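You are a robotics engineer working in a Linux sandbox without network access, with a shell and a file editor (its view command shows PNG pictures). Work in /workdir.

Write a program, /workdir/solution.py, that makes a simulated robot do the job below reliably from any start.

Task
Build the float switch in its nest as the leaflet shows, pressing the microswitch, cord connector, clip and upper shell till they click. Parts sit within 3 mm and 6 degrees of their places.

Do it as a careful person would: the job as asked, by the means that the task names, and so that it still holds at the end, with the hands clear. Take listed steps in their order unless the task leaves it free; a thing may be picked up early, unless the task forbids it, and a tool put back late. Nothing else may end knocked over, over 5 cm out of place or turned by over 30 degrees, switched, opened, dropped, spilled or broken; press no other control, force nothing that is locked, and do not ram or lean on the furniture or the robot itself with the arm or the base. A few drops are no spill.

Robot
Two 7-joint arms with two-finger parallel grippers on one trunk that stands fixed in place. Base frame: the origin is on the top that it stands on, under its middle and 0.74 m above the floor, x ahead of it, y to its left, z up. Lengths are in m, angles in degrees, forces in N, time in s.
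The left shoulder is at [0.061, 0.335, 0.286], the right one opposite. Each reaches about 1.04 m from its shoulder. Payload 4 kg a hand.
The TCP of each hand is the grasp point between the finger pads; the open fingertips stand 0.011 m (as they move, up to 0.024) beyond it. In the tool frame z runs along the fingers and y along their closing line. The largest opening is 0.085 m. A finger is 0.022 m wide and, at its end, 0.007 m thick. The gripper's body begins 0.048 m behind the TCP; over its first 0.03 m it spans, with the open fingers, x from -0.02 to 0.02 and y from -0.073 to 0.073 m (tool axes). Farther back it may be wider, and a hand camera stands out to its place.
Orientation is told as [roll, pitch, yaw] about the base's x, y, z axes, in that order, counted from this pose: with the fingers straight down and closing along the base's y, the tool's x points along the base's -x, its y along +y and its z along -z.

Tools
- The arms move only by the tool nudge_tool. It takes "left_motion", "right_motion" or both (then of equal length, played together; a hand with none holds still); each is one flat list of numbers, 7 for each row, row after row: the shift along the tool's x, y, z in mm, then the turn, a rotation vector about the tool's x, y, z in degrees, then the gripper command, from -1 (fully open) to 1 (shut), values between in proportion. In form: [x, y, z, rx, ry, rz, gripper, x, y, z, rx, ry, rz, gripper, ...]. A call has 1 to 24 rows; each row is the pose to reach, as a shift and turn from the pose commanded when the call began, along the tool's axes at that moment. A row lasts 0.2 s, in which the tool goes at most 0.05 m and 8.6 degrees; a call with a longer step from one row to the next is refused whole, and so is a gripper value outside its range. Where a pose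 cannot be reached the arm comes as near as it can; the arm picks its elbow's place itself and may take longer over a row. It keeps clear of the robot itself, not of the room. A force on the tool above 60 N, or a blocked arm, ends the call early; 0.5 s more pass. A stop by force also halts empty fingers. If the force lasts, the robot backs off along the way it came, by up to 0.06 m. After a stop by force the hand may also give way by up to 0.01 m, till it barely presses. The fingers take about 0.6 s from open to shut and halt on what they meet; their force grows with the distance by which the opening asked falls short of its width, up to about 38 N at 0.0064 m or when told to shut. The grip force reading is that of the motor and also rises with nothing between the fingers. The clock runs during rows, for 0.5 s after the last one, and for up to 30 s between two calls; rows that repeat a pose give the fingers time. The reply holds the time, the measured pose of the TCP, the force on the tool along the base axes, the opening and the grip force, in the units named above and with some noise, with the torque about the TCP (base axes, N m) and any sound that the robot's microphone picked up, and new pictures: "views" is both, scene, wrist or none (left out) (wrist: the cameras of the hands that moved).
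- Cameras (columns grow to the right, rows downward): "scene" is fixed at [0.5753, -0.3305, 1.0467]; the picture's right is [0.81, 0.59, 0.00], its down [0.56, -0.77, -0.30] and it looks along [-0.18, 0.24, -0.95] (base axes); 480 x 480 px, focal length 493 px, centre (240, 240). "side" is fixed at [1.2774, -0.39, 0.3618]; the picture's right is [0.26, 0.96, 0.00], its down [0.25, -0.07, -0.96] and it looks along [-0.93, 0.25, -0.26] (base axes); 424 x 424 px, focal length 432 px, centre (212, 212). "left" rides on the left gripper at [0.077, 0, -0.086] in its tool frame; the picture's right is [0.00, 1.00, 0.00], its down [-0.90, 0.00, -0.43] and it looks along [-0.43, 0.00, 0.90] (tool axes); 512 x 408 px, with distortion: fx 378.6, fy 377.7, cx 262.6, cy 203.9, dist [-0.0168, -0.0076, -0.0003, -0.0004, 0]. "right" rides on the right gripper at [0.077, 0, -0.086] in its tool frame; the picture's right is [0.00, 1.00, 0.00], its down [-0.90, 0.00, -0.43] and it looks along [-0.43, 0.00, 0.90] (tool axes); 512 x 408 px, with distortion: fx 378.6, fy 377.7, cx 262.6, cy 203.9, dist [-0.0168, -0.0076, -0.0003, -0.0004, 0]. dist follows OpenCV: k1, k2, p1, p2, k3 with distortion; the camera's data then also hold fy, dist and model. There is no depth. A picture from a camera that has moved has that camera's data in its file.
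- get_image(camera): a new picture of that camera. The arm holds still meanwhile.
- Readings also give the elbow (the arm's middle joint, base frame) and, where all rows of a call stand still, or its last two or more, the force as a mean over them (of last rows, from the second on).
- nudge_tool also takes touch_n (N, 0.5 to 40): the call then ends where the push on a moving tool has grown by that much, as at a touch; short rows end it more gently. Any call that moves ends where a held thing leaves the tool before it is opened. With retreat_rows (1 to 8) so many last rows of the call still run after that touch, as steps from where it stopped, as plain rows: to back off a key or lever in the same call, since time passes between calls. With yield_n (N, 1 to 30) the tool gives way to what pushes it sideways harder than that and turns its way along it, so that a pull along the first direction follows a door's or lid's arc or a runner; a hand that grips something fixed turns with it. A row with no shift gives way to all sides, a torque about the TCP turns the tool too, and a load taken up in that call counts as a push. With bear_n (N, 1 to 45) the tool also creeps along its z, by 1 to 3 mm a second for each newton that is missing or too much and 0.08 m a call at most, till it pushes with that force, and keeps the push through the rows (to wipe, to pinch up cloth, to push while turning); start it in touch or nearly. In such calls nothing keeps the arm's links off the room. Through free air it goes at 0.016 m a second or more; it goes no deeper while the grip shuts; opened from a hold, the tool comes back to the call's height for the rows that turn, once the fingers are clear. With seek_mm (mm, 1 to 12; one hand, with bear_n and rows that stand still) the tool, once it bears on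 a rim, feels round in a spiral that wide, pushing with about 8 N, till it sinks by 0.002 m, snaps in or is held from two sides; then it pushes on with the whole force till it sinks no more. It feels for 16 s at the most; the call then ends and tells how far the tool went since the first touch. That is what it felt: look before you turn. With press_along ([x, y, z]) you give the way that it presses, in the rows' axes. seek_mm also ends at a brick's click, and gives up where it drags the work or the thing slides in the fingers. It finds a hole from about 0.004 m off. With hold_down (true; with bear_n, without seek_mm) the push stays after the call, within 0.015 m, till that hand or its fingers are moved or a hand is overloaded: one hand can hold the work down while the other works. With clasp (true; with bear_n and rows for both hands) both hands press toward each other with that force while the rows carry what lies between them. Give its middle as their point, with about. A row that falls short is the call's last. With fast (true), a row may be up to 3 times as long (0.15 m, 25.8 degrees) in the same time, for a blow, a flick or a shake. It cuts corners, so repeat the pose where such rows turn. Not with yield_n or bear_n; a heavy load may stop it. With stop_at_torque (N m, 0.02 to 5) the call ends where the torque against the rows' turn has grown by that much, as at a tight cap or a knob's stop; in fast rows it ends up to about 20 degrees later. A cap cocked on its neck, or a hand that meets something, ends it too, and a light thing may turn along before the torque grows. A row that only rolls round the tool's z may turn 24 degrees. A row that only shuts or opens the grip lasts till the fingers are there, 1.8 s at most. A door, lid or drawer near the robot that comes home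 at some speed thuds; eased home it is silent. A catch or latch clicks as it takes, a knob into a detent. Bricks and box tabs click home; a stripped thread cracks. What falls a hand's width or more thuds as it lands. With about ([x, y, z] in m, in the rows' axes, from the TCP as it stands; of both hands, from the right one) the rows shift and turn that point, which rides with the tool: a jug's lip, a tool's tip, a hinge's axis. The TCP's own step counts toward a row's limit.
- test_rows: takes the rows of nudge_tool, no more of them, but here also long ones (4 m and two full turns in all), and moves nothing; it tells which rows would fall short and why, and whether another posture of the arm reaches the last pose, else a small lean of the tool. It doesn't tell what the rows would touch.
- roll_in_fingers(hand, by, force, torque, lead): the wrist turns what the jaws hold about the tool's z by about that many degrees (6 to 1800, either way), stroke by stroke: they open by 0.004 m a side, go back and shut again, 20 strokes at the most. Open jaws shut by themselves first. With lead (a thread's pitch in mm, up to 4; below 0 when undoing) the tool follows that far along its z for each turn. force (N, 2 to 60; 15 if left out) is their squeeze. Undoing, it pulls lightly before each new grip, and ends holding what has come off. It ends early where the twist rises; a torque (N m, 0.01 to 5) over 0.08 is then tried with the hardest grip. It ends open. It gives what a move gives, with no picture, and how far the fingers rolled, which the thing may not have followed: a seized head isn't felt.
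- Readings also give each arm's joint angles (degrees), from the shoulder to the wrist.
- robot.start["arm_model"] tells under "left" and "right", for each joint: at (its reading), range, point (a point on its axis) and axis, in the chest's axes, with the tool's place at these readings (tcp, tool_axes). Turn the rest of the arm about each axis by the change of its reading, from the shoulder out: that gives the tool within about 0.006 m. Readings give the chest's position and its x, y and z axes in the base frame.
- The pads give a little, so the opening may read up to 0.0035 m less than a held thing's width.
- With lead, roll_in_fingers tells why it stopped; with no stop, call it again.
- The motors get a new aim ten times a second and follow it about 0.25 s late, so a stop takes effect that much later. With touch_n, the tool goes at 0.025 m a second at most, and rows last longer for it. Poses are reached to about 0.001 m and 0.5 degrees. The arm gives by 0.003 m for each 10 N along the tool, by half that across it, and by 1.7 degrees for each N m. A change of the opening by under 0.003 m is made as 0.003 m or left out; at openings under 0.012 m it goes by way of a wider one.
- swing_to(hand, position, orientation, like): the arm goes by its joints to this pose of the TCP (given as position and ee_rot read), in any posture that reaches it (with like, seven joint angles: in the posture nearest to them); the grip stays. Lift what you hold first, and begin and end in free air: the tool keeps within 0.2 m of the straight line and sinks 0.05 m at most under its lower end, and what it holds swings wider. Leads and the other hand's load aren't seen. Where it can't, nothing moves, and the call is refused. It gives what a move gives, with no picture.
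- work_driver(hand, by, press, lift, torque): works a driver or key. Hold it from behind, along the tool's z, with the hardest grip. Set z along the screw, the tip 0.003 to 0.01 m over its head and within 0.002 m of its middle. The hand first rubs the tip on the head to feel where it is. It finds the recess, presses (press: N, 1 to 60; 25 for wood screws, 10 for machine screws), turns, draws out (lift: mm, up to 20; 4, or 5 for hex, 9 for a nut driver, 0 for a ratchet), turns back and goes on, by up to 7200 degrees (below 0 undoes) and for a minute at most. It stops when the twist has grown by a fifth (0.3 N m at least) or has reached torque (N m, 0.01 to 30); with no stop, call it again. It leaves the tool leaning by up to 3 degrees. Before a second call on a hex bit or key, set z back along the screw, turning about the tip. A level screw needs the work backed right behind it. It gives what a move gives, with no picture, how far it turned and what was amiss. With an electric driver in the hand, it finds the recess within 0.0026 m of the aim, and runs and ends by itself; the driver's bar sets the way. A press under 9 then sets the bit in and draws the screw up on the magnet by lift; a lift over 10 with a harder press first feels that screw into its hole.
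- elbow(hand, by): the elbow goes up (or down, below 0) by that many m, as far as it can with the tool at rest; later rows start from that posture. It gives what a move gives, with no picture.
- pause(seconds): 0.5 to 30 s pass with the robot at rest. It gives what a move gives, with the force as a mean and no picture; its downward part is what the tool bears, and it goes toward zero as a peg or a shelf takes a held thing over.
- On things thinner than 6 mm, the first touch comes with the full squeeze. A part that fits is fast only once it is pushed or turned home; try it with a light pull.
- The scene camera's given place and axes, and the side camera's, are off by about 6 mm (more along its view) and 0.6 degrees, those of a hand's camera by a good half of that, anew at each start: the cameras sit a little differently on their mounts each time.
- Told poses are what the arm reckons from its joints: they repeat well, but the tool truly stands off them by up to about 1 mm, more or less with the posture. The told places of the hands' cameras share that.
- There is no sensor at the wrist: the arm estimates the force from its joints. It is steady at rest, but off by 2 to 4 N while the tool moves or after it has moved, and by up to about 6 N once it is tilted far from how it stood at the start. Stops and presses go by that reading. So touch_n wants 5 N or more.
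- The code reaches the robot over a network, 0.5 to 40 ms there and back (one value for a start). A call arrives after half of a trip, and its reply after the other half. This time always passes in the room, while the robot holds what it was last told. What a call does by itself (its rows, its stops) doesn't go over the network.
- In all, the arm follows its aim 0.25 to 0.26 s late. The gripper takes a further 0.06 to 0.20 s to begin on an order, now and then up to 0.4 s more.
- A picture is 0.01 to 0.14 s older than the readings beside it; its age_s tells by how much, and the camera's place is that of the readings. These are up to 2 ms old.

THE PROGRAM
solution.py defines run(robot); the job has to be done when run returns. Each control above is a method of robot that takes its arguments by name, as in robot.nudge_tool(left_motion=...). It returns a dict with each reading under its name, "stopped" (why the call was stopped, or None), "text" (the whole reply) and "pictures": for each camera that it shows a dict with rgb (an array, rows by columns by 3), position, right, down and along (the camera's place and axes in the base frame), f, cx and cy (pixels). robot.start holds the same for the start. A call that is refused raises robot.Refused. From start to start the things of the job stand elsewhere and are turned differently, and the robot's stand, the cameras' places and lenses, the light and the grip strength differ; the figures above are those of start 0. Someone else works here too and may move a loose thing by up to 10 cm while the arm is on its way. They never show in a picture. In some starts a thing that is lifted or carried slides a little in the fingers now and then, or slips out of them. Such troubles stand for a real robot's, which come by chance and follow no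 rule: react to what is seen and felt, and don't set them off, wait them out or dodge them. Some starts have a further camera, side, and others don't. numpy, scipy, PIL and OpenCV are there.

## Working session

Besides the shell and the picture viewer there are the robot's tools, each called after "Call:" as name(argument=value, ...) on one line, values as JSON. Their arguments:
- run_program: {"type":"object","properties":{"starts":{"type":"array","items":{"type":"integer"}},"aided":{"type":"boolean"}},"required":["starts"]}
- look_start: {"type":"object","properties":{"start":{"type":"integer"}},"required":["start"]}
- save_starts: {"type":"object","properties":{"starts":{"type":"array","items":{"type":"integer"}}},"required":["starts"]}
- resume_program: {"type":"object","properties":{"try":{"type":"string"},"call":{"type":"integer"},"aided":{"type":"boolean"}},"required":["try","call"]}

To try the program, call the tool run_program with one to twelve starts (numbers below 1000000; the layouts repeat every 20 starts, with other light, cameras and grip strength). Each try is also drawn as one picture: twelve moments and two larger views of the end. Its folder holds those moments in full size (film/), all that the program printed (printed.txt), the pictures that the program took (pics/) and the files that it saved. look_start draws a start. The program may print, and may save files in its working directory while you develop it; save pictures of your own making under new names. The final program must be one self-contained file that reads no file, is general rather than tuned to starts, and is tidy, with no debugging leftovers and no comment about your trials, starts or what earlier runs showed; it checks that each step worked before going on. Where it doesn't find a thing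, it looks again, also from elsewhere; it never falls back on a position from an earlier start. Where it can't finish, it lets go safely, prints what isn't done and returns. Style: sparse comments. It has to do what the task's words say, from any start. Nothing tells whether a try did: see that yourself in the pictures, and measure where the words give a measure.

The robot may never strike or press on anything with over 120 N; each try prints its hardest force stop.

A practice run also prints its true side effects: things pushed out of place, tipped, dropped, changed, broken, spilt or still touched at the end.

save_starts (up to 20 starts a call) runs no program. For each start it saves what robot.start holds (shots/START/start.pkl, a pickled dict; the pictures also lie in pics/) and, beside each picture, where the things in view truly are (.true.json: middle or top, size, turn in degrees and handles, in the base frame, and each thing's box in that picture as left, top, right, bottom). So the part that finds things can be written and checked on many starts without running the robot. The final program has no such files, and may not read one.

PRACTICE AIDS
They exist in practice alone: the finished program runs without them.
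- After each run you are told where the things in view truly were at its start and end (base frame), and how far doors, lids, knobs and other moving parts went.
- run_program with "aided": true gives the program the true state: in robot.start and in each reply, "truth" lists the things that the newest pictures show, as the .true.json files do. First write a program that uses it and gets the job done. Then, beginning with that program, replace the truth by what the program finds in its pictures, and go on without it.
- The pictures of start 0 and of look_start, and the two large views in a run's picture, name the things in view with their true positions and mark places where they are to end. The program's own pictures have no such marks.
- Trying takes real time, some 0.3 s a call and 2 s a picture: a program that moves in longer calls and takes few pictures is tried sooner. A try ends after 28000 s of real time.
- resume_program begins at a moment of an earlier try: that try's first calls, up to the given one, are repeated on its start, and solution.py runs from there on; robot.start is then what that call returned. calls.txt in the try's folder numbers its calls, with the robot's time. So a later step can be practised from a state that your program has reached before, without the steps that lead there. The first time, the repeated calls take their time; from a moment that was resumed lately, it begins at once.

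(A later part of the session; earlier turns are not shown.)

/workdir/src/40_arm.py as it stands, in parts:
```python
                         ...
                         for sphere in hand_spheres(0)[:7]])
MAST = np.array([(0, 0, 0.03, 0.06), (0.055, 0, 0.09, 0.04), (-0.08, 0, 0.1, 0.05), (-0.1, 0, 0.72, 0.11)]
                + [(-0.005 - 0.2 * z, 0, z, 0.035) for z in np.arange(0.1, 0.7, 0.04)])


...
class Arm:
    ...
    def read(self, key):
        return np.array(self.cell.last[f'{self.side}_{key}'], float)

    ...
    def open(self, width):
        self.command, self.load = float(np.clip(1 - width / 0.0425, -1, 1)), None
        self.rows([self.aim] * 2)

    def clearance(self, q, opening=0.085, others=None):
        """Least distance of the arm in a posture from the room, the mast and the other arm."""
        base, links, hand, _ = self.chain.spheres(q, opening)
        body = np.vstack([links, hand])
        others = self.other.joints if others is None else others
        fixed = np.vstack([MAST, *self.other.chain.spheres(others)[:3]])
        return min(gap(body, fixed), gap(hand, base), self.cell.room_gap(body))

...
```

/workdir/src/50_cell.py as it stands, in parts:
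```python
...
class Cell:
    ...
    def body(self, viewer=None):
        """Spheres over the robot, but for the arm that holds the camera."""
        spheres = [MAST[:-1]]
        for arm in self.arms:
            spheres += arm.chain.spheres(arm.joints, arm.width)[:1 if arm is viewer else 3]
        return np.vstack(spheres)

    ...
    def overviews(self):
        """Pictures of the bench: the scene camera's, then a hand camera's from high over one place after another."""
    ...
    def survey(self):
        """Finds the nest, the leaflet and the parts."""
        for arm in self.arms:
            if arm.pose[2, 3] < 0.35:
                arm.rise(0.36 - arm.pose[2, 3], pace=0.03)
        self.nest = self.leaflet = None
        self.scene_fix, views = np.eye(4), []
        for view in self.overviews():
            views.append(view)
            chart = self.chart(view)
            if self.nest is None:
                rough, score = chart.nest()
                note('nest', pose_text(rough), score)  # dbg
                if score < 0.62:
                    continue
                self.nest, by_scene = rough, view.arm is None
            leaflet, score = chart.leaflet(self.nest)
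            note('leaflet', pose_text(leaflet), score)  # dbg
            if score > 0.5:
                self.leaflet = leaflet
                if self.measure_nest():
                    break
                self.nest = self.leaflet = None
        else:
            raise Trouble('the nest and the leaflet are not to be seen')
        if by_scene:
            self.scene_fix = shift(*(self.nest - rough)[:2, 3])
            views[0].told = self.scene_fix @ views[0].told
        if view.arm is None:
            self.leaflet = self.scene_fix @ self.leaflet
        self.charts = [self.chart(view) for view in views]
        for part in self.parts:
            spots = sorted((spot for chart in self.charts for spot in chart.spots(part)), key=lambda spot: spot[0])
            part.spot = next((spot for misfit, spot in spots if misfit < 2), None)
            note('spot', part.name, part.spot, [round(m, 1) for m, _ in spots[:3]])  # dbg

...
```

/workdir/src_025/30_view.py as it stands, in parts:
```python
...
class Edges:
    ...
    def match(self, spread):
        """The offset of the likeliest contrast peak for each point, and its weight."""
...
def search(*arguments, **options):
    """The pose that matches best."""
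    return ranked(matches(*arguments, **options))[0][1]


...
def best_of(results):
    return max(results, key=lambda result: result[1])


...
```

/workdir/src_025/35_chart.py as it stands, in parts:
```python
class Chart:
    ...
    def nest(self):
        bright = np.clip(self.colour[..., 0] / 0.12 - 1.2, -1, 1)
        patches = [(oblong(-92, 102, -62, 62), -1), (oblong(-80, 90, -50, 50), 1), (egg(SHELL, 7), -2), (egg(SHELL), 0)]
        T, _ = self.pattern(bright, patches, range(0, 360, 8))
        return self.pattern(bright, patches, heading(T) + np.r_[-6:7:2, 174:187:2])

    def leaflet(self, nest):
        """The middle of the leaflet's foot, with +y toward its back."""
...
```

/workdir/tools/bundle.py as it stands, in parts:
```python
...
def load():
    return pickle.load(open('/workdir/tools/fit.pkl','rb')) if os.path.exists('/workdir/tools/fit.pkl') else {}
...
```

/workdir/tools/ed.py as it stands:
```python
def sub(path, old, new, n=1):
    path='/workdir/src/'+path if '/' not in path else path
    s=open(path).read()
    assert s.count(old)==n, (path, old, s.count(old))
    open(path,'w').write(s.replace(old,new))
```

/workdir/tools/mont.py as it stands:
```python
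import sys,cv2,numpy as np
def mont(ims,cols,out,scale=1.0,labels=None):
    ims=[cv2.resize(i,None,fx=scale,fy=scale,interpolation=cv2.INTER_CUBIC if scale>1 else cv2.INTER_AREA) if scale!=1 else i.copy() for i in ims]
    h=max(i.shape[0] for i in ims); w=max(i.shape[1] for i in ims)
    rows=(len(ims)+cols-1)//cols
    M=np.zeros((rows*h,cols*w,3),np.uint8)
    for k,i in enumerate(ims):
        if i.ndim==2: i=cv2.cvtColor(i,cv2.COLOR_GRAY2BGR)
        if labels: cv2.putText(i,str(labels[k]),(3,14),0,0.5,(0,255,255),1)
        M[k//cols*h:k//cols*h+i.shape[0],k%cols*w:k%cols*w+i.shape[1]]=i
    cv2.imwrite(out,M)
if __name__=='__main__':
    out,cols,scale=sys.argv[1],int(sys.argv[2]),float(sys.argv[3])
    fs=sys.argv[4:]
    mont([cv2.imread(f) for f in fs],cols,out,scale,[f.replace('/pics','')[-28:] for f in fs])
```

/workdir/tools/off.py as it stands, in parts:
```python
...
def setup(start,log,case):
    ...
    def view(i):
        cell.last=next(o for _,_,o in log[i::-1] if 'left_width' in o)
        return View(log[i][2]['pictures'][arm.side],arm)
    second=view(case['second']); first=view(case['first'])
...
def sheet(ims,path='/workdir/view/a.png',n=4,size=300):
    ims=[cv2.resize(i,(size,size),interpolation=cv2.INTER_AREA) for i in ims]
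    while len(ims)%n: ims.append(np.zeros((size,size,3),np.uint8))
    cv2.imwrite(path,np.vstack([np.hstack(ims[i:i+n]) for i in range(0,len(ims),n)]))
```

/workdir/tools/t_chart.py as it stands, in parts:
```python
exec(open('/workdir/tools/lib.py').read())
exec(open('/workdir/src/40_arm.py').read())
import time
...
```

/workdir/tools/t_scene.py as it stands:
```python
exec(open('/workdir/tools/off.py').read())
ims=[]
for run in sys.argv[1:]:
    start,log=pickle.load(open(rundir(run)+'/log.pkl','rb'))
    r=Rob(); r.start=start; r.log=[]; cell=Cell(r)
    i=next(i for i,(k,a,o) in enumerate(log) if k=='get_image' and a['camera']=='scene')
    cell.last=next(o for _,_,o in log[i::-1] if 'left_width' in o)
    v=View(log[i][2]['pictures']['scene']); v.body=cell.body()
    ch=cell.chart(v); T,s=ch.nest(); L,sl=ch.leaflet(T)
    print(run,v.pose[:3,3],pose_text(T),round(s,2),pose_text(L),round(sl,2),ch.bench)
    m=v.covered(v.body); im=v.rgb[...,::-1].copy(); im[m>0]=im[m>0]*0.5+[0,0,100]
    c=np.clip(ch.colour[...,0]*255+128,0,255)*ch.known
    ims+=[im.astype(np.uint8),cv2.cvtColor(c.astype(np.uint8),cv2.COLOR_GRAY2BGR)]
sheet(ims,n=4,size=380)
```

View /workdir/view/a.png

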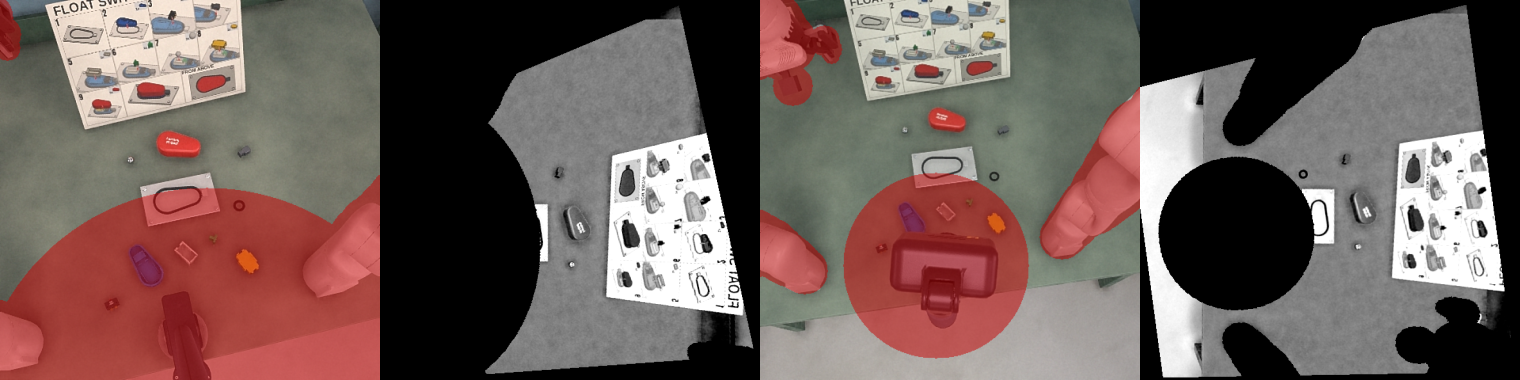

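```bash
cd /workdir; python3 - <<'E'
exec(open('tools/ed.py').read())
sub('40_arm.py','''MAST = np.array([(0, 0, 0.03, 0.06), (0.055, 0, 0.09, 0.04), (-0.08, 0, 0.1, 0.05), (-0.1, 0, 0.72, 0.11)]
                + [(-0.005 - 0.2 * z, 0, z, 0.035) for z in np.arange(0.1, 0.7, 0.04)])
''','''MAST = np.array([(0, 0, 0.03, 0.06), (0.055, 0, 0.09, 0.04), (-0.08, 0, 0.1, 0.05)]
                + [(-0.005 - 0.2 * z, 0, z, 0.035) for z in np.arange(0.1, 0.7, 0.04)])
HEAD = np.array([(-0.1, 0, 0.72, 0.11)])
''')
sub('40_arm.py',"np.vstack([MAST, *self.other","np.vstack([MAST, HEAD, *self.other")
sub('50_cell.py',"spheres = [MAST[:-1]]","spheres = [MAST]")
sub('50_cell.py','''        self.scene_fix, views = np.eye(4), []
        for view in self.overviews():
            views.append(view)
            chart = self.chart(view)
            if self.nest is None:
                rough, score = chart.nest()
''','''        self.scene_fix, views, charts = np.eye(4), [], []
        for view in self.overviews():
            views.append(view)
            charts.append(self.chart(view))
            if self.nest is None:
                rough, score = charts[-1].nest()
''')
sub('50_cell.py',"            leaflet, score = chart.leaflet(self.nest)\n","            leaflet, score, source = best_of((*chart.leaflet(self.nest), chart) for chart in charts)\n")
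sub('50_cell.py',"        if view.arm is None:\n            self.leaflet","        if source is charts[0]:\n            self.leaflet")
E
python3 tools/t_scene.py $(ls runs | grep "^02[0-8]" | grep -v 026) | cut -c1-140; grep -h "TRUE" runs/02[0-2]*/notes.txt | grep "built" | grep "upper\|connector\|striker" | awk '{print $2,$3,$(NF-10),$(NF-9),$(NF-8),$(NF-7),$(NF-6),$(NF-5),$(NF-4),$(NF-3)}' | grep upper | head -8;  grep "^built" runs/028_start27/notes.txt | cut -c1-150
```

```text
020_start5 [-0.145 -0.27   1.365] (438.0 30.5 0.0 | 0.0 0.0 126.0) 0.42 (410.0 298.5 0.0 | 0.0 0.0 7.0) 0.48 [ 4.749 -0.042 -0.111]
020_start7 [-0.217 -0.001  1.343] (306.0 -49.7 0.0 | 0.0 0.0 -90.0) 0.83 (546.0 -69.7 0.0 | 0.0 0.0 -87.0) 0.7 [ 4.736 -0.089 -0.111]
020_start8 [ 0.546 -0.277  1.005] (302.0 -47.0 0.0 | 0.0 0.0 0.0) 0.86 (438.0 185.0 0.0 | 0.0 0.0 11.0) 0.72 [ 4.851 -0.037 -0.098]
020_start9 [ 0.734 -0.336  1.039] (506.0 -46.0 0.0 | 0.0 0.0 0.0) 0.89 (418.0 186.0 0.0 | 0.0 0.0 -3.0) 0.73 [ 4.772 -0.028 -0.093]
021_start10 [ 0.493 -0.273  1.024] (458.0 -63.1 0.0 | 0.0 0.0 0.0) 0.85 (502.0 168.9 0.0 | 0.0 0.0 2.0) 0.89 [ 4.833 -0.085 -0.069]
021_start11 [ 0.081 -0.144  0.952] (386.0 -56.1 0.0 | 0.0 0.0 0.0) 0.84 (366.0 207.9 0.0 | 0.0 0.0 -6.0) 0.91 [ 4.831 -0.058 -0.095]
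021_start12 [ 0.064 -0.105  1.012] (290.0 -147.2 0.0 | 0.0 0.0 -90.0) 0.87 (546.0 -187.2 0.0 | 0.0 0.0 -72.0) 0.9 [ 4.763 -0.055 -0.09 ]
021_start13 [ 0.249 -0.254  0.958] (461.4 -44.9 0.0 | 0.0 0.0 0.0) 0.83 (485.4 219.1 0.0 | 0.0 0.0 8.0) 0.65 [ 4.764 -0.036 -0.124]
021_start15 [ 0.018 -0.229  0.955] (211.8 -212.0 0.0 | 0.0 0.0 -46.0) 0.85 (431.8 -60.0 0.0 | 0.0 0.0 -39.0) 0.86 [ 4.69  -0.044 -0.116]
021_start17 [ 0.598 -0.165  0.974] (414.0 -111.7 0.0 | 0.0 0.0 0.0) 0.82 (418.0 148.3 0.0 | 0.0 0.0 -9.0) 0.79 [ 4.965 -0.063 -0.093]
022_start11 [ 0.081 -0.144  0.952] (386.0 -56.1 0.0 | 0.0 0.0 0.0) 0.84 (366.0 207.9 0.0 | 0.0 0.0 -6.0) 0.9 [ 4.831 -0.058 -0.095]
022_start14 [ 0.23  -0.195  0.952] (510.0 -54.1 0.0 | 0.0 0.0 0.0) 0.84 (470.0 193.9 0.0 | 0.0 0.0 -6.0) 0.65 [ 4.758  0.066 -0.172]
022_start17 [ 0.598 -0.165  0.974] (414.0 -111.7 0.0 | 0.0 0.0 0.0) 0.82 (418.0 148.3 0.0 | 0.0 0.0 -9.0) 0.79 [ 4.965 -0.063 -0.093]
022_start18 [ 0.064 -0.071  0.994] (296.0 -150.3 0.0 | 0.0 0.0 -90.0) 0.8 (556.0 -102.3 0.0 | 0.0 0.0 -83.0) 0.83 [ 4.852 -0.047 -0.126]
022_start19 [ 0.459 -0.299  1.065] (516.7 -106.3 0.0 | 0.0 0.0 0.0) 0.88 (592.7 149.7 0.0 | 0.0 0.0 11.0) 0.68 [ 4.926 -0.059 -0.11 ]
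022_start20 [ 0.447 -0.28   1.063] (467.5 -106.1 0.0 | 0.0 0.0 0.0) 0.84 (439.5 149.9 0.0 | 0.0 0.0 -5.0) 0.95 [ 4.968 -0.092 -0.058]
023_start14 [ 0.23  -0.195  0.952] (510.0 -54.1 0.0 | 0.0 0.0 0.0) 0.84 (470.0 193.9 0.0 | 0.0 0.0 -6.0) 0.65 [ 4.758  0.066 -0.172]
024_start20 [ 0.447 -0.28   1.063] (467.5 -106.1 0.0 | 0.0 0.0 0.0) 0.84 (439.5 149.9 0.0 | 0.0 0.0 -5.0) 0.95 [ 4.968 -0.092 -0.058]
025_start21 [ 0.321 -0.33   0.995] (463.8 -104.9 0.0 | 0.0 0.0 -2.0) 0.88 (439.8 159.1 0.0 | 0.0 0.0 3.0) 0.77 [ 4.711 -0.046 -0.131]
025_start22 [ 0.271 -0.232  0.93 ] (508.9 -52.1 0.0 | 0.0 0.0 0.0) 0.87 (496.9 215.9 0.0 | 0.0 0.0 -5.0) 0.54 [ 4.928 -0.082 -0.118]
025_start23 [ 0.689 -0.233  0.989] (518.0 -45.5 0.0 | 0.0 0.0 0.0) 0.85 (606.0 202.5 0.0 | 0.0 0.0 -3.0) 0.78 [ 4.852 -0.057 -0.091]
025_start24 [ 0.245 -0.04   0.994] (513.1 -58.5 0.0 | 0.0 0.0 -2.0) 0.83 (401.1 173.5 0.0 | 0.0 0.0 -7.0) 0.75 [ 4.723 -0.045 -0.1  ]
027_start19 [ 0.459 -0.299  1.065] (516.7 -106.3 0.0 | 0.0 0.0 0.0) 0.88 (592.7 149.7 0.0 | 0.0 0.0 11.0) 0.68 [ 4.926 -0.059 -0.11 ]
028_start25 [-0.182 -0.153  1.341] (282.0 -280.0 0.0 | 0.0 0.0 -44.0) 0.7 (462.0 -92.0 0.0 | 0.0 0.0 -53.0) 0.84 [ 4.913 -0.087 -0.093]
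028_start26 [ 0.633 -0.219  1.054] (510.2 -51.8 0.0 | 0.0 0.0 0.0) 0.87 (638.2 184.2 0.0 | 0.0 0.0 19.0) 0.87 [ 4.81  -0.046 -0.085]
028_start27 [-0.075  0.004  0.989] (296.3 -51.6 0.0 | 0.0 0.0 -90.0) 0.86 (540.3 -75.6 0.0 | 0.0 0.0 -87.0) 0.66 [ 4.797 -0.013 -0.108]
028_start28 [ 0.251 -0.317  1.022] (292.6 -50.1 0.0 | 0.0 0.0 -2.0) 0.83 (428.6 181.9 0.0 | 0.0 0.0 11.0) 0.58 [ 4.726 -0.067 -0.115]
upper shell TRUE c(-1.8 -0.3 26.1) yaw 1 tilt 0
upper shell TRUE c(-1.7 -0.2 23.9) yaw 1 tilt 0
upper shell TRUE c(-0.5 0.2 25.8) yaw -0 tilt 0
upper shell TRUE c(0.5 0.2 23.8) yaw -0 tilt 0
upper shell TRUE c(0.3 0.4 26.7) yaw 0 tilt 0
upper shell TRUE c(0.3 0.4 25.0) yaw -0 tilt 0
upper shell TRUE c(-0.2 1.0 26.7) yaw 0 tilt 0
upper shell TRUE c(-0.5 1.1 24.7) yaw 0 tilt 0
built lower shell (0.6 0.1 0.5 | -0.2 -0.2 0.0) 0.796 TRUE c(0.0 0.6 8.8) yaw -0 tilt 0 z [0.008, 0.025]
built microswitch (-0.1 0.1 0.6 | -0.4 0.8 -0.4) 0.7 TRUE c(21.5 -0.2 17.7) yaw -1 tilt 0 z [0.019, 0.03]
built microswitch (0.1 -0.1 0.3 | -0.1 0.2 -0.4) 0.69 TRUE c(20.6 -0.3 16.3) yaw -1 tilt 0 z [0.018, 0.029]
built cord connector (0.2 0.1 1.6 | -0.2 -0.5 0.7) 0.807 TRUE c(57.3 0.6 14.5) yaw -0 tilt 0 z [0.015, 0.031]
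built cord connector (0.3 0.1 0.2 | 0.1 -0.9 0.5) 0.795 TRUE c(57.1 0.4 13.7) yaw -0 tilt 0 z [0.014, 0.03]
built ball cage (0.5 0.2 0.8 | 0.1 -0.2 -0.2) 0.716 TRUE c(-19.5 -0.1 12.9) yaw 0 tilt 0 z [0.012, 0.028]
built striker (0.4 -0.2 0.6 | -0.1 0.3 0.1) 0.719 TRUE c(5.0 0.6 17.0) yaw -0 tilt 0 z [0.015, 0.035]
built steel ball (0.3 0.0 0.4 | -1.0 -0.3 0.3) 0.667 TRUE c(-21.0 0.4 16.8) yaw 96 tilt 11 z [0.013, 0.036]
built clip (-0.4 0.1 1.2 | 0.2 0.1 0.0) 0.824 TRUE c(-17.8 0.4 24.5) yaw 180 tilt 0 z [0.025, 0.041]
built clip (-1.5 -0.1 0.7 | 0.2 1.1 0.1) 0.733 TRUE c(-18.9 0.3 23.5) yaw 180 tilt 0 z [0.024, 0.04]
```

```bash
cd /workdir; python3 - <<'E'
exec(open('/workdir/tools/off.py').read())
start,log=pickle.load(open('runs/028_start27/log.pkl','rb'))
idx=[i for i,(k,a,o) in enumerate(log) if k=='get_image' and a['camera']!='scene' and (440<i<452 or 478<i<505)]
print(idx)
ims=[]
for i in [idx[0],idx[1]]+idx[-8:][:6]:
    p=list(log[i][2]['pictures'].values())[0]; im=np.asarray(p['rgb'])[40:340,110:410,2::-1]
    im=(255*(im/255)**0.75).astype(np.uint8).copy(); cv2.putText(im,str(i),(3,14),0,0.5,(0,255,255),1); ims.append(im)
sheet(ims,n=4,size=400)
E
```

```text
[443, 451, 481, 483, 485, 487, 491, 493, 495, 499, 501, 503]
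```

View /workdir/view/a.png

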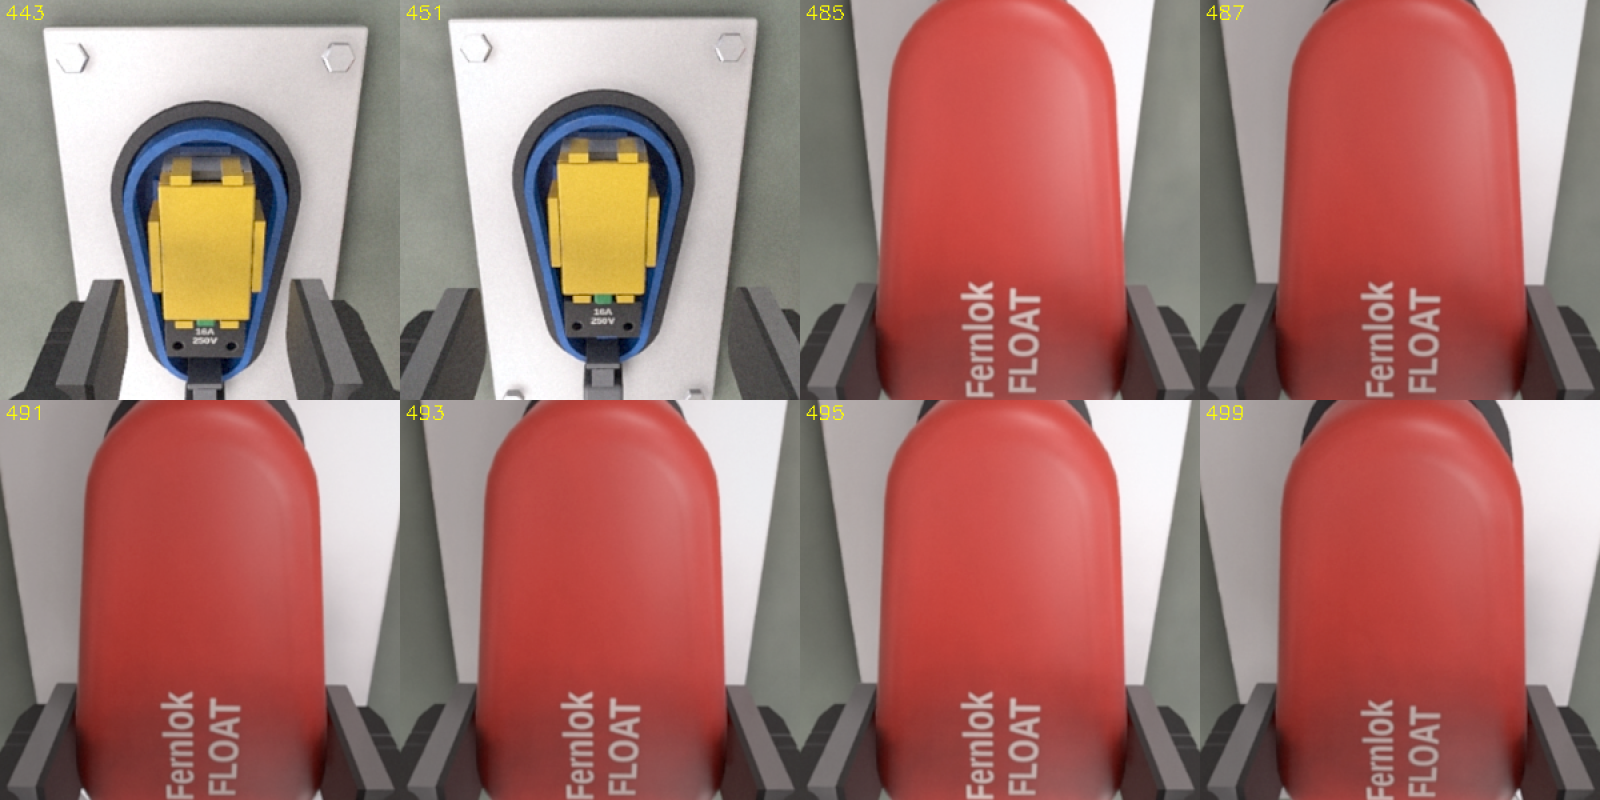

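```bash
cd /workdir; awk '/===== upper shell 821/{f=1} f' runs/028_start27/notes.txt | grep -v "as much as was asked\|^guesses\|astray took" | cut -c1-190 | head -44; echo; awk '/===== upper shell 821/{f=1} f' runs/028_start27/notes.txt | grep "^grasp\|^down\|^TROUBLE\|^set" | cut -c1-120 | tail -30; python3 - <<'E'
import pickle,numpy as np
start,log=pickle.load(open('runs/028_start27/log.pkl','rb'))
for i in (443,451,485,487,491,493,499):
    print(i,[(t['name'],t['centre'],t['yaw']) for t in log[i][2].get('truth',[]) if 'shell' in t['name']])
E
```

```text
===== upper shell 821.9 467
astray upper shell score 18.995 share 0.885 [453.3 -66.4  14.9] yaw -115.487 lean 0.02 TRUE c(454.0 -66.0 14.0) yaw -115.0 tilt 0 z [0.0, 0.029]
grasp (0, 0) True right width 0.057 lie None
track (453.6 -68.3 -0.0 | 0.0 -0.0 -115.3) 0.92
track (453.4 -67.8 -0.5 | 0.0 -0.0 -115.3) 0.878
gripped (453.3 -67.7 -0.6 | -0.0 0.1 -115.2) 0.859 width 0.057 in hand (-0.4 -0.0 -0.2 | -0.2 0.1 0.1)
in hand (-0.2 -0.0 -0.4 | -0.0 0.4 -0.0) kept 0.843 free 0.895 px 0.624 0.057
in hand (-0.2 -0.1 -0.4 | -0.1 0.7 0.1) kept 0.806 free 0.874 px 0.557 0.057
nest moved (1.7 0.3 -0.8 | 0.0 -0.0 -0.1) 0.97 / lower shell (-0.5 -0.4 -0.0 | -0.0 0.0 -0.0) 0.00 / ball cage (0.3 0.4 0.0 | -0.0 0.0 0.1) 0.00
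hover error (-1.3 -0.4 57.4 | -0.1 -0.0 0.3)
in hand (-0.2 -0.1 -0.5 | -0.1 0.8 0.1) kept 0.799 free 0.882 px 0.584 0.057
nest moved (-0.3 0.3 -0.3 | 0.0 -0.0 -0.0) 0.97 / lower shell (-0.5 -0.4 -0.0 | -0.0 0.0 -0.0) 0.00 / ball cage (0.3 0.4 0.0 | -0.0 0.0 0.1) 0.00
hover error (0.2 -0.2 25.6 | -0.1 -0.0 0.3)
in hand (0.6 -0.1 1.0 | -0.1 -3.1 0.0) kept 0.41 free 0.855 px 2.707 0.057
SLID (0.6 -0.1 1.0 | -0.1 -3.1 0.0) kept 0.41 free 0.855 px 2.707 TRUE c(-3.3 -0.4 29.6) yaw 0 tilt 4 z [0.019, 0.055]
down (0.8 0.2 4.9 | -0.3 -3.3 0.1) [-1.3  0.5  1.6] proud 7.766
in hand (-0.1 -0.0 0.1 | -0.1 -0.3 0.0) kept 0.837 free 0.845 px 0.374 0.057
nest moved (-0.0 -0.3 0.0 | 0.0 -0.0 0.0) 0.97 / lower shell (-0.5 -0.4 -0.0 | -0.0 0.0 -0.0) 0.00 / ball cage (0.3 0.4 0.0 | -0.0 0.0 0.1) 0.00
hover error (0.3 0.2 27.2 | -0.2 -3.4 0.2)
in hand (-0.0 -0.0 0.0 | -0.1 -0.1 -0.0) kept 0.827 free 0.834 px 0.091 0.057
nest moved (0.1 0.0 -0.1 | 0.0 -0.0 0.0) 0.94 / lower shell (-0.5 -0.4 -0.0 | -0.0 0.0 -0.0) 0.00 / ball cage (0.3 0.4 0.0 | -0.0 0.0 0.1) 0.00
hover error (-0.5 0.3 27.2 | -0.1 -0.5 0.2)
in hand (0.6 -0.0 1.3 | -0.1 -3.4 -0.0) kept 0.404 free 0.842 px 2.405 0.057
SLID (0.6 -0.0 1.3 | -0.1 -3.4 -0.0) kept 0.404 free 0.842 px 2.405 TRUE c(-3.3 -0.1 29.7) yaw 0 tilt 4 z [0.019, 0.055]
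down (0.0 1.2 5.0 | -0.1 -3.5 0.1) [-1.3  2.1  8.6] proud 7.976
in hand (-0.0 -0.0 -0.0 | -0.0 -0.1 -0.0) kept 0.828 free 0.83 px 0.112 0.057
nest moved (0.0 0.1 0.0 | 0.0 -0.0 -0.0) 0.95 / lower shell (-0.5 -0.4 -0.0 | -0.0 0.0 -0.0) 0.00 / ball cage (0.3 0.4 0.0 | -0.0 0.0 0.1) 0.00
hover error (1.4 0.3 24.5 | -0.1 -3.4 0.2)
in hand (-0.0 -0.0 0.0 | -0.1 -0.1 -0.0) kept 0.813 free 0.817 px 0.224 0.057
nest moved (0.2 -0.1 0.0 | 0.0 -0.0 -0.0) 0.92 / lower shell (-0.5 -0.4 -0.0 | -0.0 0.0 -0.0) 0.00 / ball cage (0.3 0.4 0.0 | -0.0 0.0 0.1) 0.00
hover error (-0.0 0.3 26.9 | -0.1 -0.4 0.2)
in hand (0.6 -0.0 1.0 | -0.0 -2.9 -0.0) kept 0.444 free 0.786 px 2.425 0.057
SLID (0.6 -0.0 1.0 | -0.0 -2.9 -0.0) kept 0.444 free 0.786 px 2.425 TRUE c(-4.5 -0.1 29.6) yaw 0 tilt 4 z [0.019, 0.055]
down (0.3 0.9 4.9 | -0.1 -3.3 0.1) [0.1 1.3 9.8] proud 7.651
in hand (-0.1 -0.0 0.1 | -0.0 -0.5 -0.0) kept 0.778 free 0.806 px 0.534 0.057
nest moved (-0.3 -0.1 0.0 | -0.0 -0.0 0.0) 0.94 / lower shell (-0.5 -0.4 -0.0 | -0.0 0.0 -0.0) 0.00 / ball cage (0.3 0.4 0.0 | -0.0 0.0 0.1) 0.00
hover error (-0.4 0.3 25.0 | -0.1 -3.1 0.2)
in hand (-0.1 -0.0 0.1 | -0.0 -0.4 -0.0) kept 0.783 free 0.801 px 0.484 0.057
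nest moved (-0.0 -0.0 -0.3 | 0.0 -0.0 0.0) 0.92 / lower shell (-0.5 -0.4 -0.0 | -0.0 0.0 -0.0) 0.09 / ball cage (0.3 0.4 0.0 | 0.0 0.0 0.1) 0.00
hover error (-0.1 0.1 26.6 | -0.0 -0.5 0.2)
in hand (0.4 0.0 1.0 | 0.1 -2.8 -0.0) kept 0.519 free 0.789 px 2.407 0.057
SLID (0.4 0.0 1.0 | 0.1 -2.8 -0.0) kept 0.519 free 0.789 px 2.407 TRUE c(-3.2 -1.0 28.9) yaw 0 tilt 3 z [0.019, 0.054]
down (0.3 0.2 4.5 | 0.0 -2.9 0.1) [0.7 0.1 1.1] proud 6.947
in hand (-0.1 -0.0 0.0 | -0.0 0.0 0.0) kept 0.772 free 0.777 px 0.322 0.057

TROUBLE the upper shell does not go in 1026.3 600
set down at (376.3 116.1 0.0 | 0.0 0.0 -89.9)
grasp (0, 0) True left width 0.057 lie None
down (0.4 0.1 20.1 | 0.2 0.1 0.0) [ 0.1 -0.3  3.2] proud 20.176
down (0.1 0.3 20.3 | 0.2 0.1 0.0) [-1.1 -0.5  2.5] proud 20.376
down (0.4 0.0 19.8 | 0.2 0.1 -0.1) [-0.5 -0.6  1.7] proud 19.878
down (0.3 -0.1 20.1 | 0.2 0.1 0.0) [-1.5 -1.2  2. ] proud 20.182
down (0.2 0.1 19.7 | 0.2 0.1 -0.1) [-0.6  0.3  1.7] proud 19.788
down (-0.3 -0.0 20.1 | 0.2 0.1 0.0) [-0.3 -0.1  0.8] proud 20.187
TROUBLE the upper shell does not go in 1103.0 663
set down at (376.3 116.1 0.0 | 0.0 0.0 -89.9)
grasp (0, 0) True right width 0.057 lie None
down (-0.9 -0.0 18.6 | -0.1 0.4 0.2) [-0.9  1.9  0.3] proud 18.919
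down (-1.0 -0.1 18.5 | -0.2 0.3 -0.3) [0.4 0.4 1.5] proud 18.82
down (-0.5 -0.2 18.4 | -0.3 0.3 -0.3) [-0.2  0.7  2.5] proud 18.767
down (-0.8 0.4 18.6 | -0.2 0.3 -0.2) [-0.7  0.   2.3] proud 18.92
down (-0.2 0.2 18.5 | -0.2 0.3 -0.2) [-0.6  0.4  3. ] proud 18.823
down (-0.7 0.2 18.6 | -0.2 0.3 -0.2) [0.4 0.1 1.8] proud 18.927
TROUBLE the upper shell does not go in 1186.1 727
set down at (376.3 116.1 0.0 | 0.0 0.0 -89.9)
grasp (0, 0) False right width 0.057 lie 0.0
set down at (376.3 116.1 0.0 | 0.0 0.0 -89.9)
grasp (0, 0) False left width 0.057 lie 0.0
set down at (376.3 116.1 0.0 | 0.0 0.0 -89.9)
grasp (0, 0) False left width 0.057 lie 0.0
set down at (376.3 116.1 0.0 | 0.0 0.0 -89.9)
grasp (0, 0) False left width 0.057 lie 0.0
set down at (376.3 116.1 0.0 | 0.0 0.0 -89.9)
grasp (0, 0) False left width 0.057 lie 0.0
set down at (376.3 116.1 0.0 | 0.0 0.0 -89.9)
443 [('lower shell', [0.3, -0.052, 0.017], -90.0), ('upper shell', [0.435, -0.084, 0.014], -114.0)]
451 [('lower shell', [0.3, -0.052, 0.017], -90.0), ('upper shell', [0.435, -0.084, 0.014], -114.0)]
485 [('lower shell', [0.3, -0.052, 0.017], -90.0), ('upper shell', [0.299, -0.05, 0.089], -90.0)]
487 [('lower shell', [0.3, -0.052, 0.017], -90.0), ('upper shell', [0.299, -0.052, 0.057], -90.0)]
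491 [('lower shell', [0.3, -0.052, 0.017], -90.0), ('upper shell', [0.3, -0.051, 0.037], -90.0)]
493 [('lower shell', [0.3, -0.052, 0.017], -90.0), ('upper shell', [0.3, -0.051, 0.059], -90.0)]
499 [('lower shell', [0.3, -0.053, 0.017], -90.0), ('upper shell', [0.3, -0.051, 0.037], -90.0)]
```

```bash
cd /workdir; awk '/does not go in 1026/{f=1} f' runs/028_start27/notes.txt | grep -v "as much as was asked\|^guesses\|astray took" | cut -c1-190 | head -24; python3 - <<'E'
exec(open('/workdir/tools/off.py').read())
start,log=pickle.load(open('runs/028_start27/log.pkl','rb'))
idx=[i for i,(k,a,o) in enumerate(log) if k=='get_image' and a['camera']!='scene' and (596<i<632)]
print(idx)
ims=[]
for i in [491,598]+idx[-6:]:
    if log[i][0]!='get_image': continue
    p=list(log[i][2]['pictures'].values())[0]; im=np.asarray(p['rgb'])[:,52:460,2::-1]
    im=(255*(im/255)**0.75).astype(np.uint8).copy(); cv2.putText(im,str(i),(3,14),0,0.5,(0,255,255),1); ims.append(im)
    print(i,[(t['name'],t['centre'],t['yaw']) for t in log[i][2].get('truth',[]) if 'shell' in t['name']])
sheet(ims,n=4,size=380)
E
```

```text
TROUBLE the upper shell does not go in 1026.3 600
===== upper shell 1026.3 600
set down at (376.3 116.1 0.0 | 0.0 0.0 -89.9)
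in hand (-0.1 0.0 0.1 | 0.1 -0.2 -0.0) kept 0.823 free 0.826 px 0.388 0.057
in hand (-0.0 0.0 0.2 | 0.1 -0.2 0.0) kept 0.837 free 0.841 px 0.315 0.057
===== upper shell 1037.6 607
recognise upper shell 0.877 (376.0 116.1 0.6 | -0.0 0.0 -89.4) colour 0.282
grasp (0, 0) True left width 0.057 lie None
track (376.2 116.7 0.9 | -0.0 -0.0 -89.8) 0.929
track (376.2 117.2 1.2 | -0.0 -0.0 -89.9) 0.887
gripped (376.6 116.9 1.1 | -0.1 0.2 -90.2) 0.857 width 0.057 in hand (0.2 -0.2 -0.9 | -0.3 0.1 -0.2)
in hand (0.4 0.1 -0.1 | 0.0 -0.7 0.2) kept 0.834 free 0.867 px 0.494 0.057
in hand (1.2 0.5 -1.3 | -0.0 2.8 1.2) kept 0.333 free 0.828 px 5.303 0.057
SLID (1.2 0.5 -1.3 | -0.0 2.8 1.2) kept 0.333 free 0.828 px 5.303 TRUE c(1.1 0.7 77.0) yaw 1 tilt 4 z [0.065, 0.101]
nest moved (4.1 1.7 -0.1 | 0.0 -0.0 -0.0) 0.47 / lower shell (-0.6 -0.2 0.0 | 0.0 0.0 -0.0) 0.29 / ball cage (0.3 0.2 0.0 | 0.0 -0.0 0.2) 0.30
hover error (-2.4 -1.4 54.7 | -0.1 2.7 0.9)
in hand (-0.4 0.1 0.0 | -0.0 0.4 0.4) kept 0.766 free 0.838 px 0.559 0.057
nest moved (2.2 1.9 -0.2 | -0.0 -0.0 0.0) 0.42 / lower shell (-0.8 -0.6 -0.0 | -0.0 -0.0 0.1) 0.15 / ball cage (0.7 0.5 0.0 | 0.0 0.0 0.1) 0.26
hover error (-2.3 -1.4 25.9 | 0.3 -0.0 0.1)
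in hand (-0.5 0.1 -0.0 | -0.0 0.5 0.4) kept 0.695 free 0.808 px 0.723 0.057
down (0.4 0.1 20.1 | 0.2 0.1 0.0) [ 0.1 -0.3  3.2] proud 20.176
in hand (-0.3 0.1 -0.1 | -0.0 0.6 0.4) kept 0.754 free 0.805 px 0.471 0.057
nest moved (6.2 5.0 0.7 | -0.0 -0.0 -0.0) 0.21 / lower shell (-0.7 -0.6 0.0 | 0.0 0.0 -0.0) 0.15 / ball cage (0.2 0.6 -0.0 | 0.0 -0.0 0.1) 0.27
hover error (-0.5 -0.2 30.0 | 0.3 -0.0 0.0)
[598, 602, 604, 609, 612, 614, 617, 619, 621, 623, 626, 628, 630]
491 [('lower shell', [0.3, -0.052, 0.017], -90.0), ('upper shell', [0.3, -0.051, 0.037], -90.0)]
598 [('lower shell', [0.3, -0.053, 0.017], -90.0), ('upper shell', [0.299, -0.05, 0.037], -90.0)]
619 [('lower shell', [0.3, -0.053, 0.017], -90.0), ('upper shell', [0.377, 0.117, 0.076], -90.0)]
621 [('lower shell', [0.3, -0.053, 0.017], -90.0), ('upper shell', [0.3, -0.053, 0.083], -89.0)]
623 [('lower shell', [0.3, -0.053, 0.017], -90.0), ('upper shell', [0.301, -0.055, 0.054], -89.0)]
626 [('lower shell', [0.3, -0.053, 0.017], -90.0), ('upper shell', [0.303, -0.058, 0.049], -89.0)]
628 [('lower shell', [0.3, -0.053, 0.017], -90.0), ('upper shell', [0.303, -0.057, 0.058], -89.0)]
630 [('lower shell', [0.3, -0.053, 0.017], -90.0), ('upper shell', [0.303, -0.057, 0.053], -89.0)]
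```

View /workdir/view/a.png

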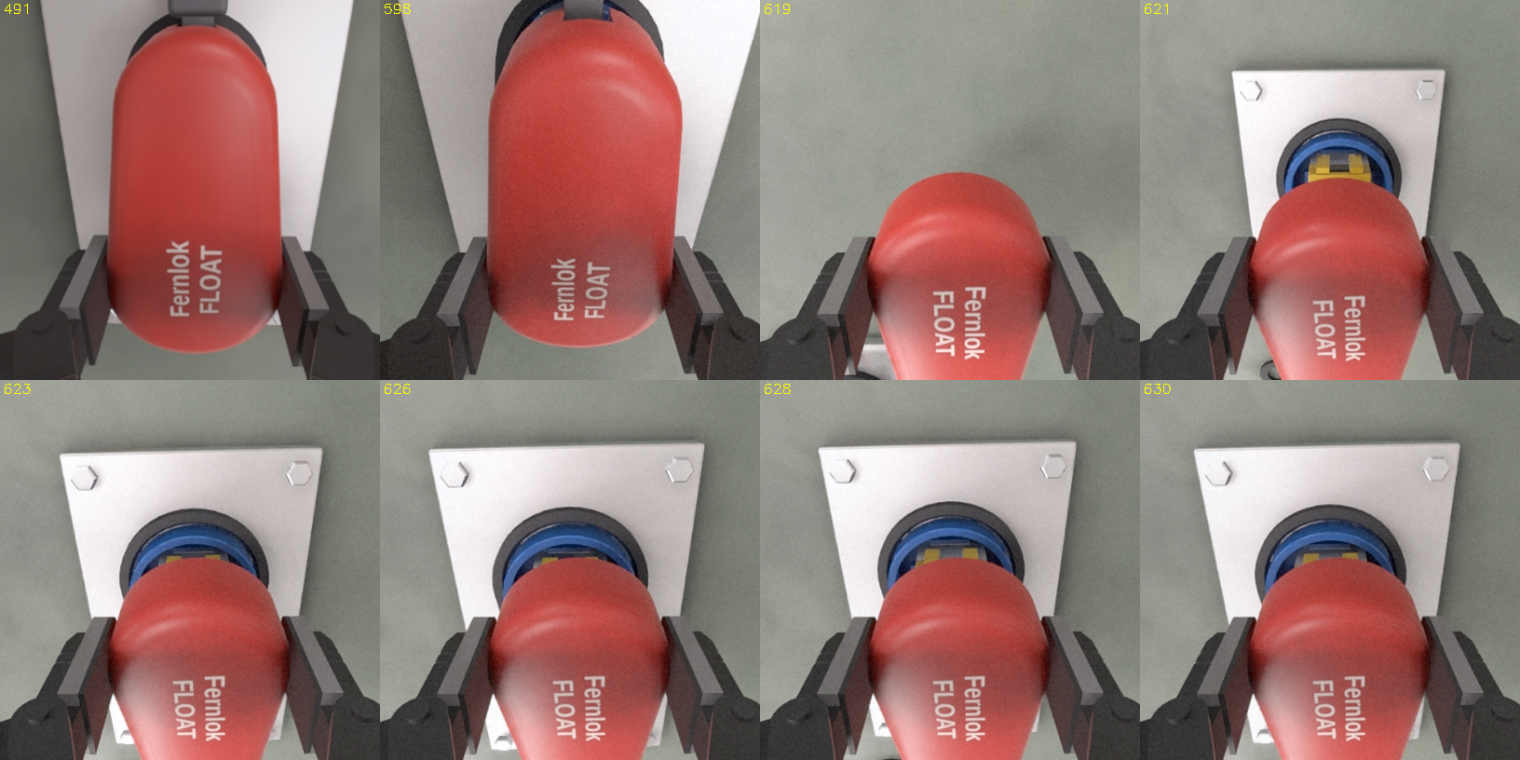

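```bash
cd /workdir; cat > tools/t_flip.py <<'E'
import glob,re,pickle,numpy as np
for d in sorted(glob.glob('/workdir/runs/02[0-8]*')):
    if '026' in d: continue
    L=open(d+'/notes.txt').read().splitlines()
    part='';out=[]; cur=None
    for l in L:
        if l.startswith('====='): part=l[6:].rsplit(' ',2)[0]; cur=None
        if 'shell' not in part: continue
        if l.startswith('grasp'): cur=dict(part=part[:5],arm=l.split()[4][0],downs=[],moves=[],built=''); out.append(cur)
        if cur is None: continue
        if l.startswith('nest moved') and not cur['downs']: cur['moves'].append(re.match(r'nest moved \((\S+ \S+ \S+).*?\) (\S+)',l).groups())
        if l.startswith('nest moved') and cur['downs']: cur['after']=re.match(r'nest moved \((\S+ \S+ \S+).*?\) (\S+)',l).groups() if not cur['built'] else cur['after']
        if l.startswith('down'): cur['downs'].append(round(float(l.split()[-1]),1))
        if l.startswith('built') and not cur['built']: cur['built']=re.search(r'\((\S+ \S+ \S+)',l)[1]
    for c in out:
        if c['downs']: print(d[-11:],c['part'],c['arm'],c['downs'],' '.join('(%s) %s'%m for m in c['moves'][:2]),'| after',*c.get('after',''),'| built',c['built'])
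E
python3 tools/t_flip.py
```

```text
/020_start5 lower [ [0.5] (0.1 0.2 0.4) 0.76 (-0.1 0.1 -0.1) 0.82 | after 0.1 0.0 -0.1 0.87 | built -0.1 -0.0 0.5
/020_start5 upper [ [2.0] (-0.0 -0.1 0.5) 0.97 (-0.0 0.4 -0.0) 0.97 | after 0.3 -0.2 -0.2 0.96 | built 0.0 -0.2 2.1
/020_start7 lower [ [0.6] (-0.2 -0.2 -0.0) 0.92 (0.1 0.3 -0.1) 0.93 | after -0.3 -0.1 -0.2 0.92 | built -0.0 -0.0 0.6
/020_start7 upper [ [2.5] (-0.1 -0.1 0.1) 0.97 (0.1 -0.1 -0.2) 0.98 | after -0.3 -0.1 0.0 0.93 | built 0.0 0.5 1.4
/020_start8 lower [ [0.8] (0.5 0.2 0.0) 0.92 (0.0 0.3 -0.5) 0.91 | after -0.1 -0.0 0.0 0.90 | built 0.3 -0.3 0.8
/020_start8 upper [ [2.2] (0.1 -0.3 0.2) 0.97 (-0.4 0.2 -0.3) 0.97 | after 0.2 -0.1 0.1 0.96 | built -0.5 0.1 1.3
/020_start9 lower [ [0.5] (0.2 -0.0 -0.0) 0.80 (0.2 -0.1 -0.0) 0.83 | after -0.1 -0.1 0.2 0.85 | built -0.2 0.1 0.5
/020_start9 upper [ [2.5] (-0.2 0.1 0.1) 0.79 (0.2 -0.3 0.2) 0.81 | after -0.2 0.0 -0.2 0.79 | built -0.2 0.2 2.2
021_start10 lower [ [0.2] (0.3 -0.2 -0.1) 0.72 (-0.1 0.1 0.1) 0.77 | after 0.4 0.2 -0.2 0.78 | built -0.5 -0.4 0.7
021_start10 upper [ [2.1] (-0.2 0.6 -0.6) 0.77 (0.2 -0.2 -0.1) 0.77 | after -0.2 0.2 -0.2 0.81 | built 0.3 0.0 2.1
021_start12 lower [ [0.2] (-0.2 0.1 -0.5) 0.71 (0.3 -0.2 0.3) 0.72 | after 0.1 -0.1 0.1 0.77 | built -0.5 -0.0 0.6
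021_start12 upper [ [2.2] (-0.4 -0.3 0.3) 0.97 (0.2 0.2 -0.1) 0.97 | after -0.3 0.2 -0.1 0.95 | built -0.1 -0.4 1.4
021_start13 lower [ [0.8] (-0.0 0.1 0.1) 0.71 (-0.0 0.2 -0.2) 0.71 | after 0.3 -0.4 0.3 0.77 | built -0.1 -0.1 0.5
021_start13 upper [ [2.0] (0.2 0.2 0.3) 0.97 (-0.0 -0.1 -0.1) 0.97 | after 0.2 0.0 -0.2 0.92 | built -0.1 0.1 1.9
021_start15 lower [ [0.3] (-0.2 0.1 -0.3) 0.89 (0.2 -0.0 0.0) 0.93 | after -0.2 0.0 -0.1 0.88 | built 0.6 -0.2 0.7
021_start15 upper [ [1.7] (0.3 -0.3 0.6) 0.97 (-0.4 0.1 -0.3) 0.97 | after 0.1 0.1 -0.2 0.94 | built -0.3 0.5 1.0
021_start17 lower [ [0.1] (0.9 -0.5 0.0) 0.60 (0.4 0.0 -0.4) 0.56 | after 0.3 -0.0 -0.2 0.59 | built 0.9 -0.0 0.4
022_start11 lower l [0.4] (0.7 -0.5 1.4) 0.71 (-0.2 -0.2 -0.2) 0.73 | after 0.0 0.2 0.2 0.78 | built -0.1 -0.3 0.4
022_start11 upper r [1.6] (-0.2 0.0 0.4) 0.97 (-0.0 -0.1 0.1) 0.97 | after -0.1 0.1 -0.3 0.87 | built -0.4 0.1 1.0
022_start14 lower r [0.7] (2.1 -1.3 0.4) 0.96 (-0.0 -0.0 -0.2) 0.95 | after 0.1 0.1 0.1 0.88 | built 0.4 0.2 0.5
022_start14 upper r [1.9] (0.0 0.1 0.4) 0.97 (0.2 -0.1 -0.0) 0.98 | after 0.0 -0.2 -0.1 0.94 | built 0.5 0.2 2.1
022_start17 lower l [0.2] (0.3 -0.4 1.0) 0.85 (-0.1 -0.0 -0.8) 0.85 | after -0.1 0.0 -0.3 0.80 | built 0.5 -0.4 0.6
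022_start17 upper r [7.6, 7.7, 7.2, 1.6] (2.1 1.4 0.6) 0.95 (0.1 0.2 -0.2) 0.95 | after -0.0 -0.3 -0.0 0.87 | built 0.5 -0.0 1.8
022_start18 lower l [0.6] (0.1 -0.0 -0.2) 0.93 (-0.2 -0.2 0.1) 0.92 | after 0.2 0.1 -0.1 0.91 | built 0.3 -0.1 0.6
022_start18 upper r [2.7] (1.7 0.1 -0.4) 0.96 (0.0 0.3 -0.4) 0.97 | after -0.0 -0.2 -0.2 0.95 | built -0.3 0.1 2.2
022_start19 lower r [0.7] (-2.6 -1.6 -1.9) 0.90 (0.0 0.1 -0.2) 0.90 | after -0.2 -0.0 -0.1 0.91 | built 0.6 0.1 0.6
022_start19 upper r [2.3] (-2.2 -1.6 -1.1) 0.92 (0.2 0.2 -0.3) 0.97 | after 0.0 0.0 -0.2 0.96 | built 0.0 0.4 2.2
022_start20 lower l [0.2] (0.2 0.1 0.3) 0.97 (-0.2 0.1 -0.6) 0.87 | after 0.0 0.0 0.1 0.87 | built 0.3 -0.2 0.7
023_start14 lower r [0.7] (2.1 -1.3 0.4) 0.96 (-0.0 -0.0 -0.2) 0.95 | after 0.1 0.1 0.1 0.88 | built 0.4 0.2 0.5
024_start20 lower l [0.2] (0.2 0.1 0.3) 0.97 (-0.2 0.1 -0.6) 0.87 | after 0.0 0.0 0.1 0.87 | built 0.3 -0.2 0.7
025_start21 lower r [0.3] (-0.3 -1.5 -0.0) 0.94 (0.1 0.1 -0.4) 0.92 | after 0.1 0.0 -0.1 0.89 | built 0.2 -0.1 0.6
025_start22 lower l [0.6] (-0.6 0.0 0.1) 0.90 (-0.0 -0.1 -0.2) 0.92 | after -0.1 0.1 -0.0 0.90 | built 0.6 -0.2 0.7
025_start22 upper r [2.4] (-0.0 -0.1 -0.6) 0.96 (0.9 0.3 -0.1) 0.96 | after 0.2 -0.3 -0.3 0.89 | built -0.3 -0.2 1.1
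025_start23 lower l [0.4] (0.2 0.5 0.5) 0.86 (0.1 0.0 -0.7) 0.76 | after -0.1 0.1 -0.2 0.70 | built 0.7 -0.5 1.2
025_start24 lower r [0.4] (3.0 -0.7 -0.4) 0.56 (-1.2 -0.0 -0.0) 0.78 | after 0.0 -0.4 0.1 0.83 | built -0.4 0.2 0.7
027_start19 lower r [0.6] (-2.6 -1.2 -1.9) 0.90 (-0.2 -0.0 0.0) 0.92 | after 0.0 -0.4 -0.3 0.92 | built 0.4 0.3 0.6
027_start19 upper r [2.6] (-1.6 -1.8 -1.3) 0.73 (0.2 -0.2 -0.2) 0.75 | after -0.2 -0.0 0.2 0.76 | built 0.5 0.3 1.8
028_start25 lower l [0.8] (0.3 -0.1 0.3) 0.69 (-0.3 0.2 -0.6) 0.75 | after 0.0 -0.3 0.0 0.72 | built -0.3 -0.1 0.5
028_start25 upper l [1.9] (-0.7 0.0 -0.1) 0.96 (0.0 -0.3 0.2) 0.96 | after 0.3 0.1 -0.2 0.90 | built -0.2 -0.1 0.9
028_start26 lower l [0.4] (-0.5 -0.4 -0.1) 0.92 (0.2 -0.1 0.1) 0.95 | after -0.2 0.0 -0.2 0.91 | built 0.5 -0.2 0.5
028_start26 upper r [1.9] (0.0 0.5 -0.9) 0.97 (0.1 0.2 0.2) 0.97 | after 0.0 0.1 -0.3 0.94 | built 0.1 0.2 1.7
028_start27 lower l [0.3] (-1.8 -1.0 0.8) 0.91 (0.1 0.1 0.1) 0.94 | after -0.2 -0.3 -0.1 0.93 | built 0.6 0.1 0.5
028_start27 upper r [7.8, 8.0, 7.7, 6.9, 8.3, 8.4] (1.7 0.3 -0.8) 0.97 (-0.3 0.3 -0.3) 0.97 | after 0.1 -0.1 -0.1 0.90 | built 
028_start27 upper l [7.8, 7.8, 8.3, 3.0, 9.1, 10.6] (-2.4 -0.3 1.1) 0.98 (1.1 -0.3 0.2) 0.98 | after -0.7 -0.1 -1.0 0.97 | built 
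028_start27 upper l [20.2, 20.4, 19.9, 20.2, 19.8, 20.2] (4.1 1.7 -0.1) 0.47 (2.2 1.9 -0.2) 0.42 | after 5.7 5.2 0.7 0.26 | built 
028_start27 upper r [18.9, 18.8, 18.8, 18.9, 18.8, 18.9] (6.6 6.5 0.3) 0.20 (7.1 6.0 0.1) 0.20 | after 6.7 6.4 0.3 0.23 | built 
028_start28 lower l [0.4] (-0.1 0.1 -0.2) 0.93 (-0.0 0.1 -0.1) 0.95 | after 0.0 -0.1 0.2 0.91 | built 0.2 -0.1 0.6
```

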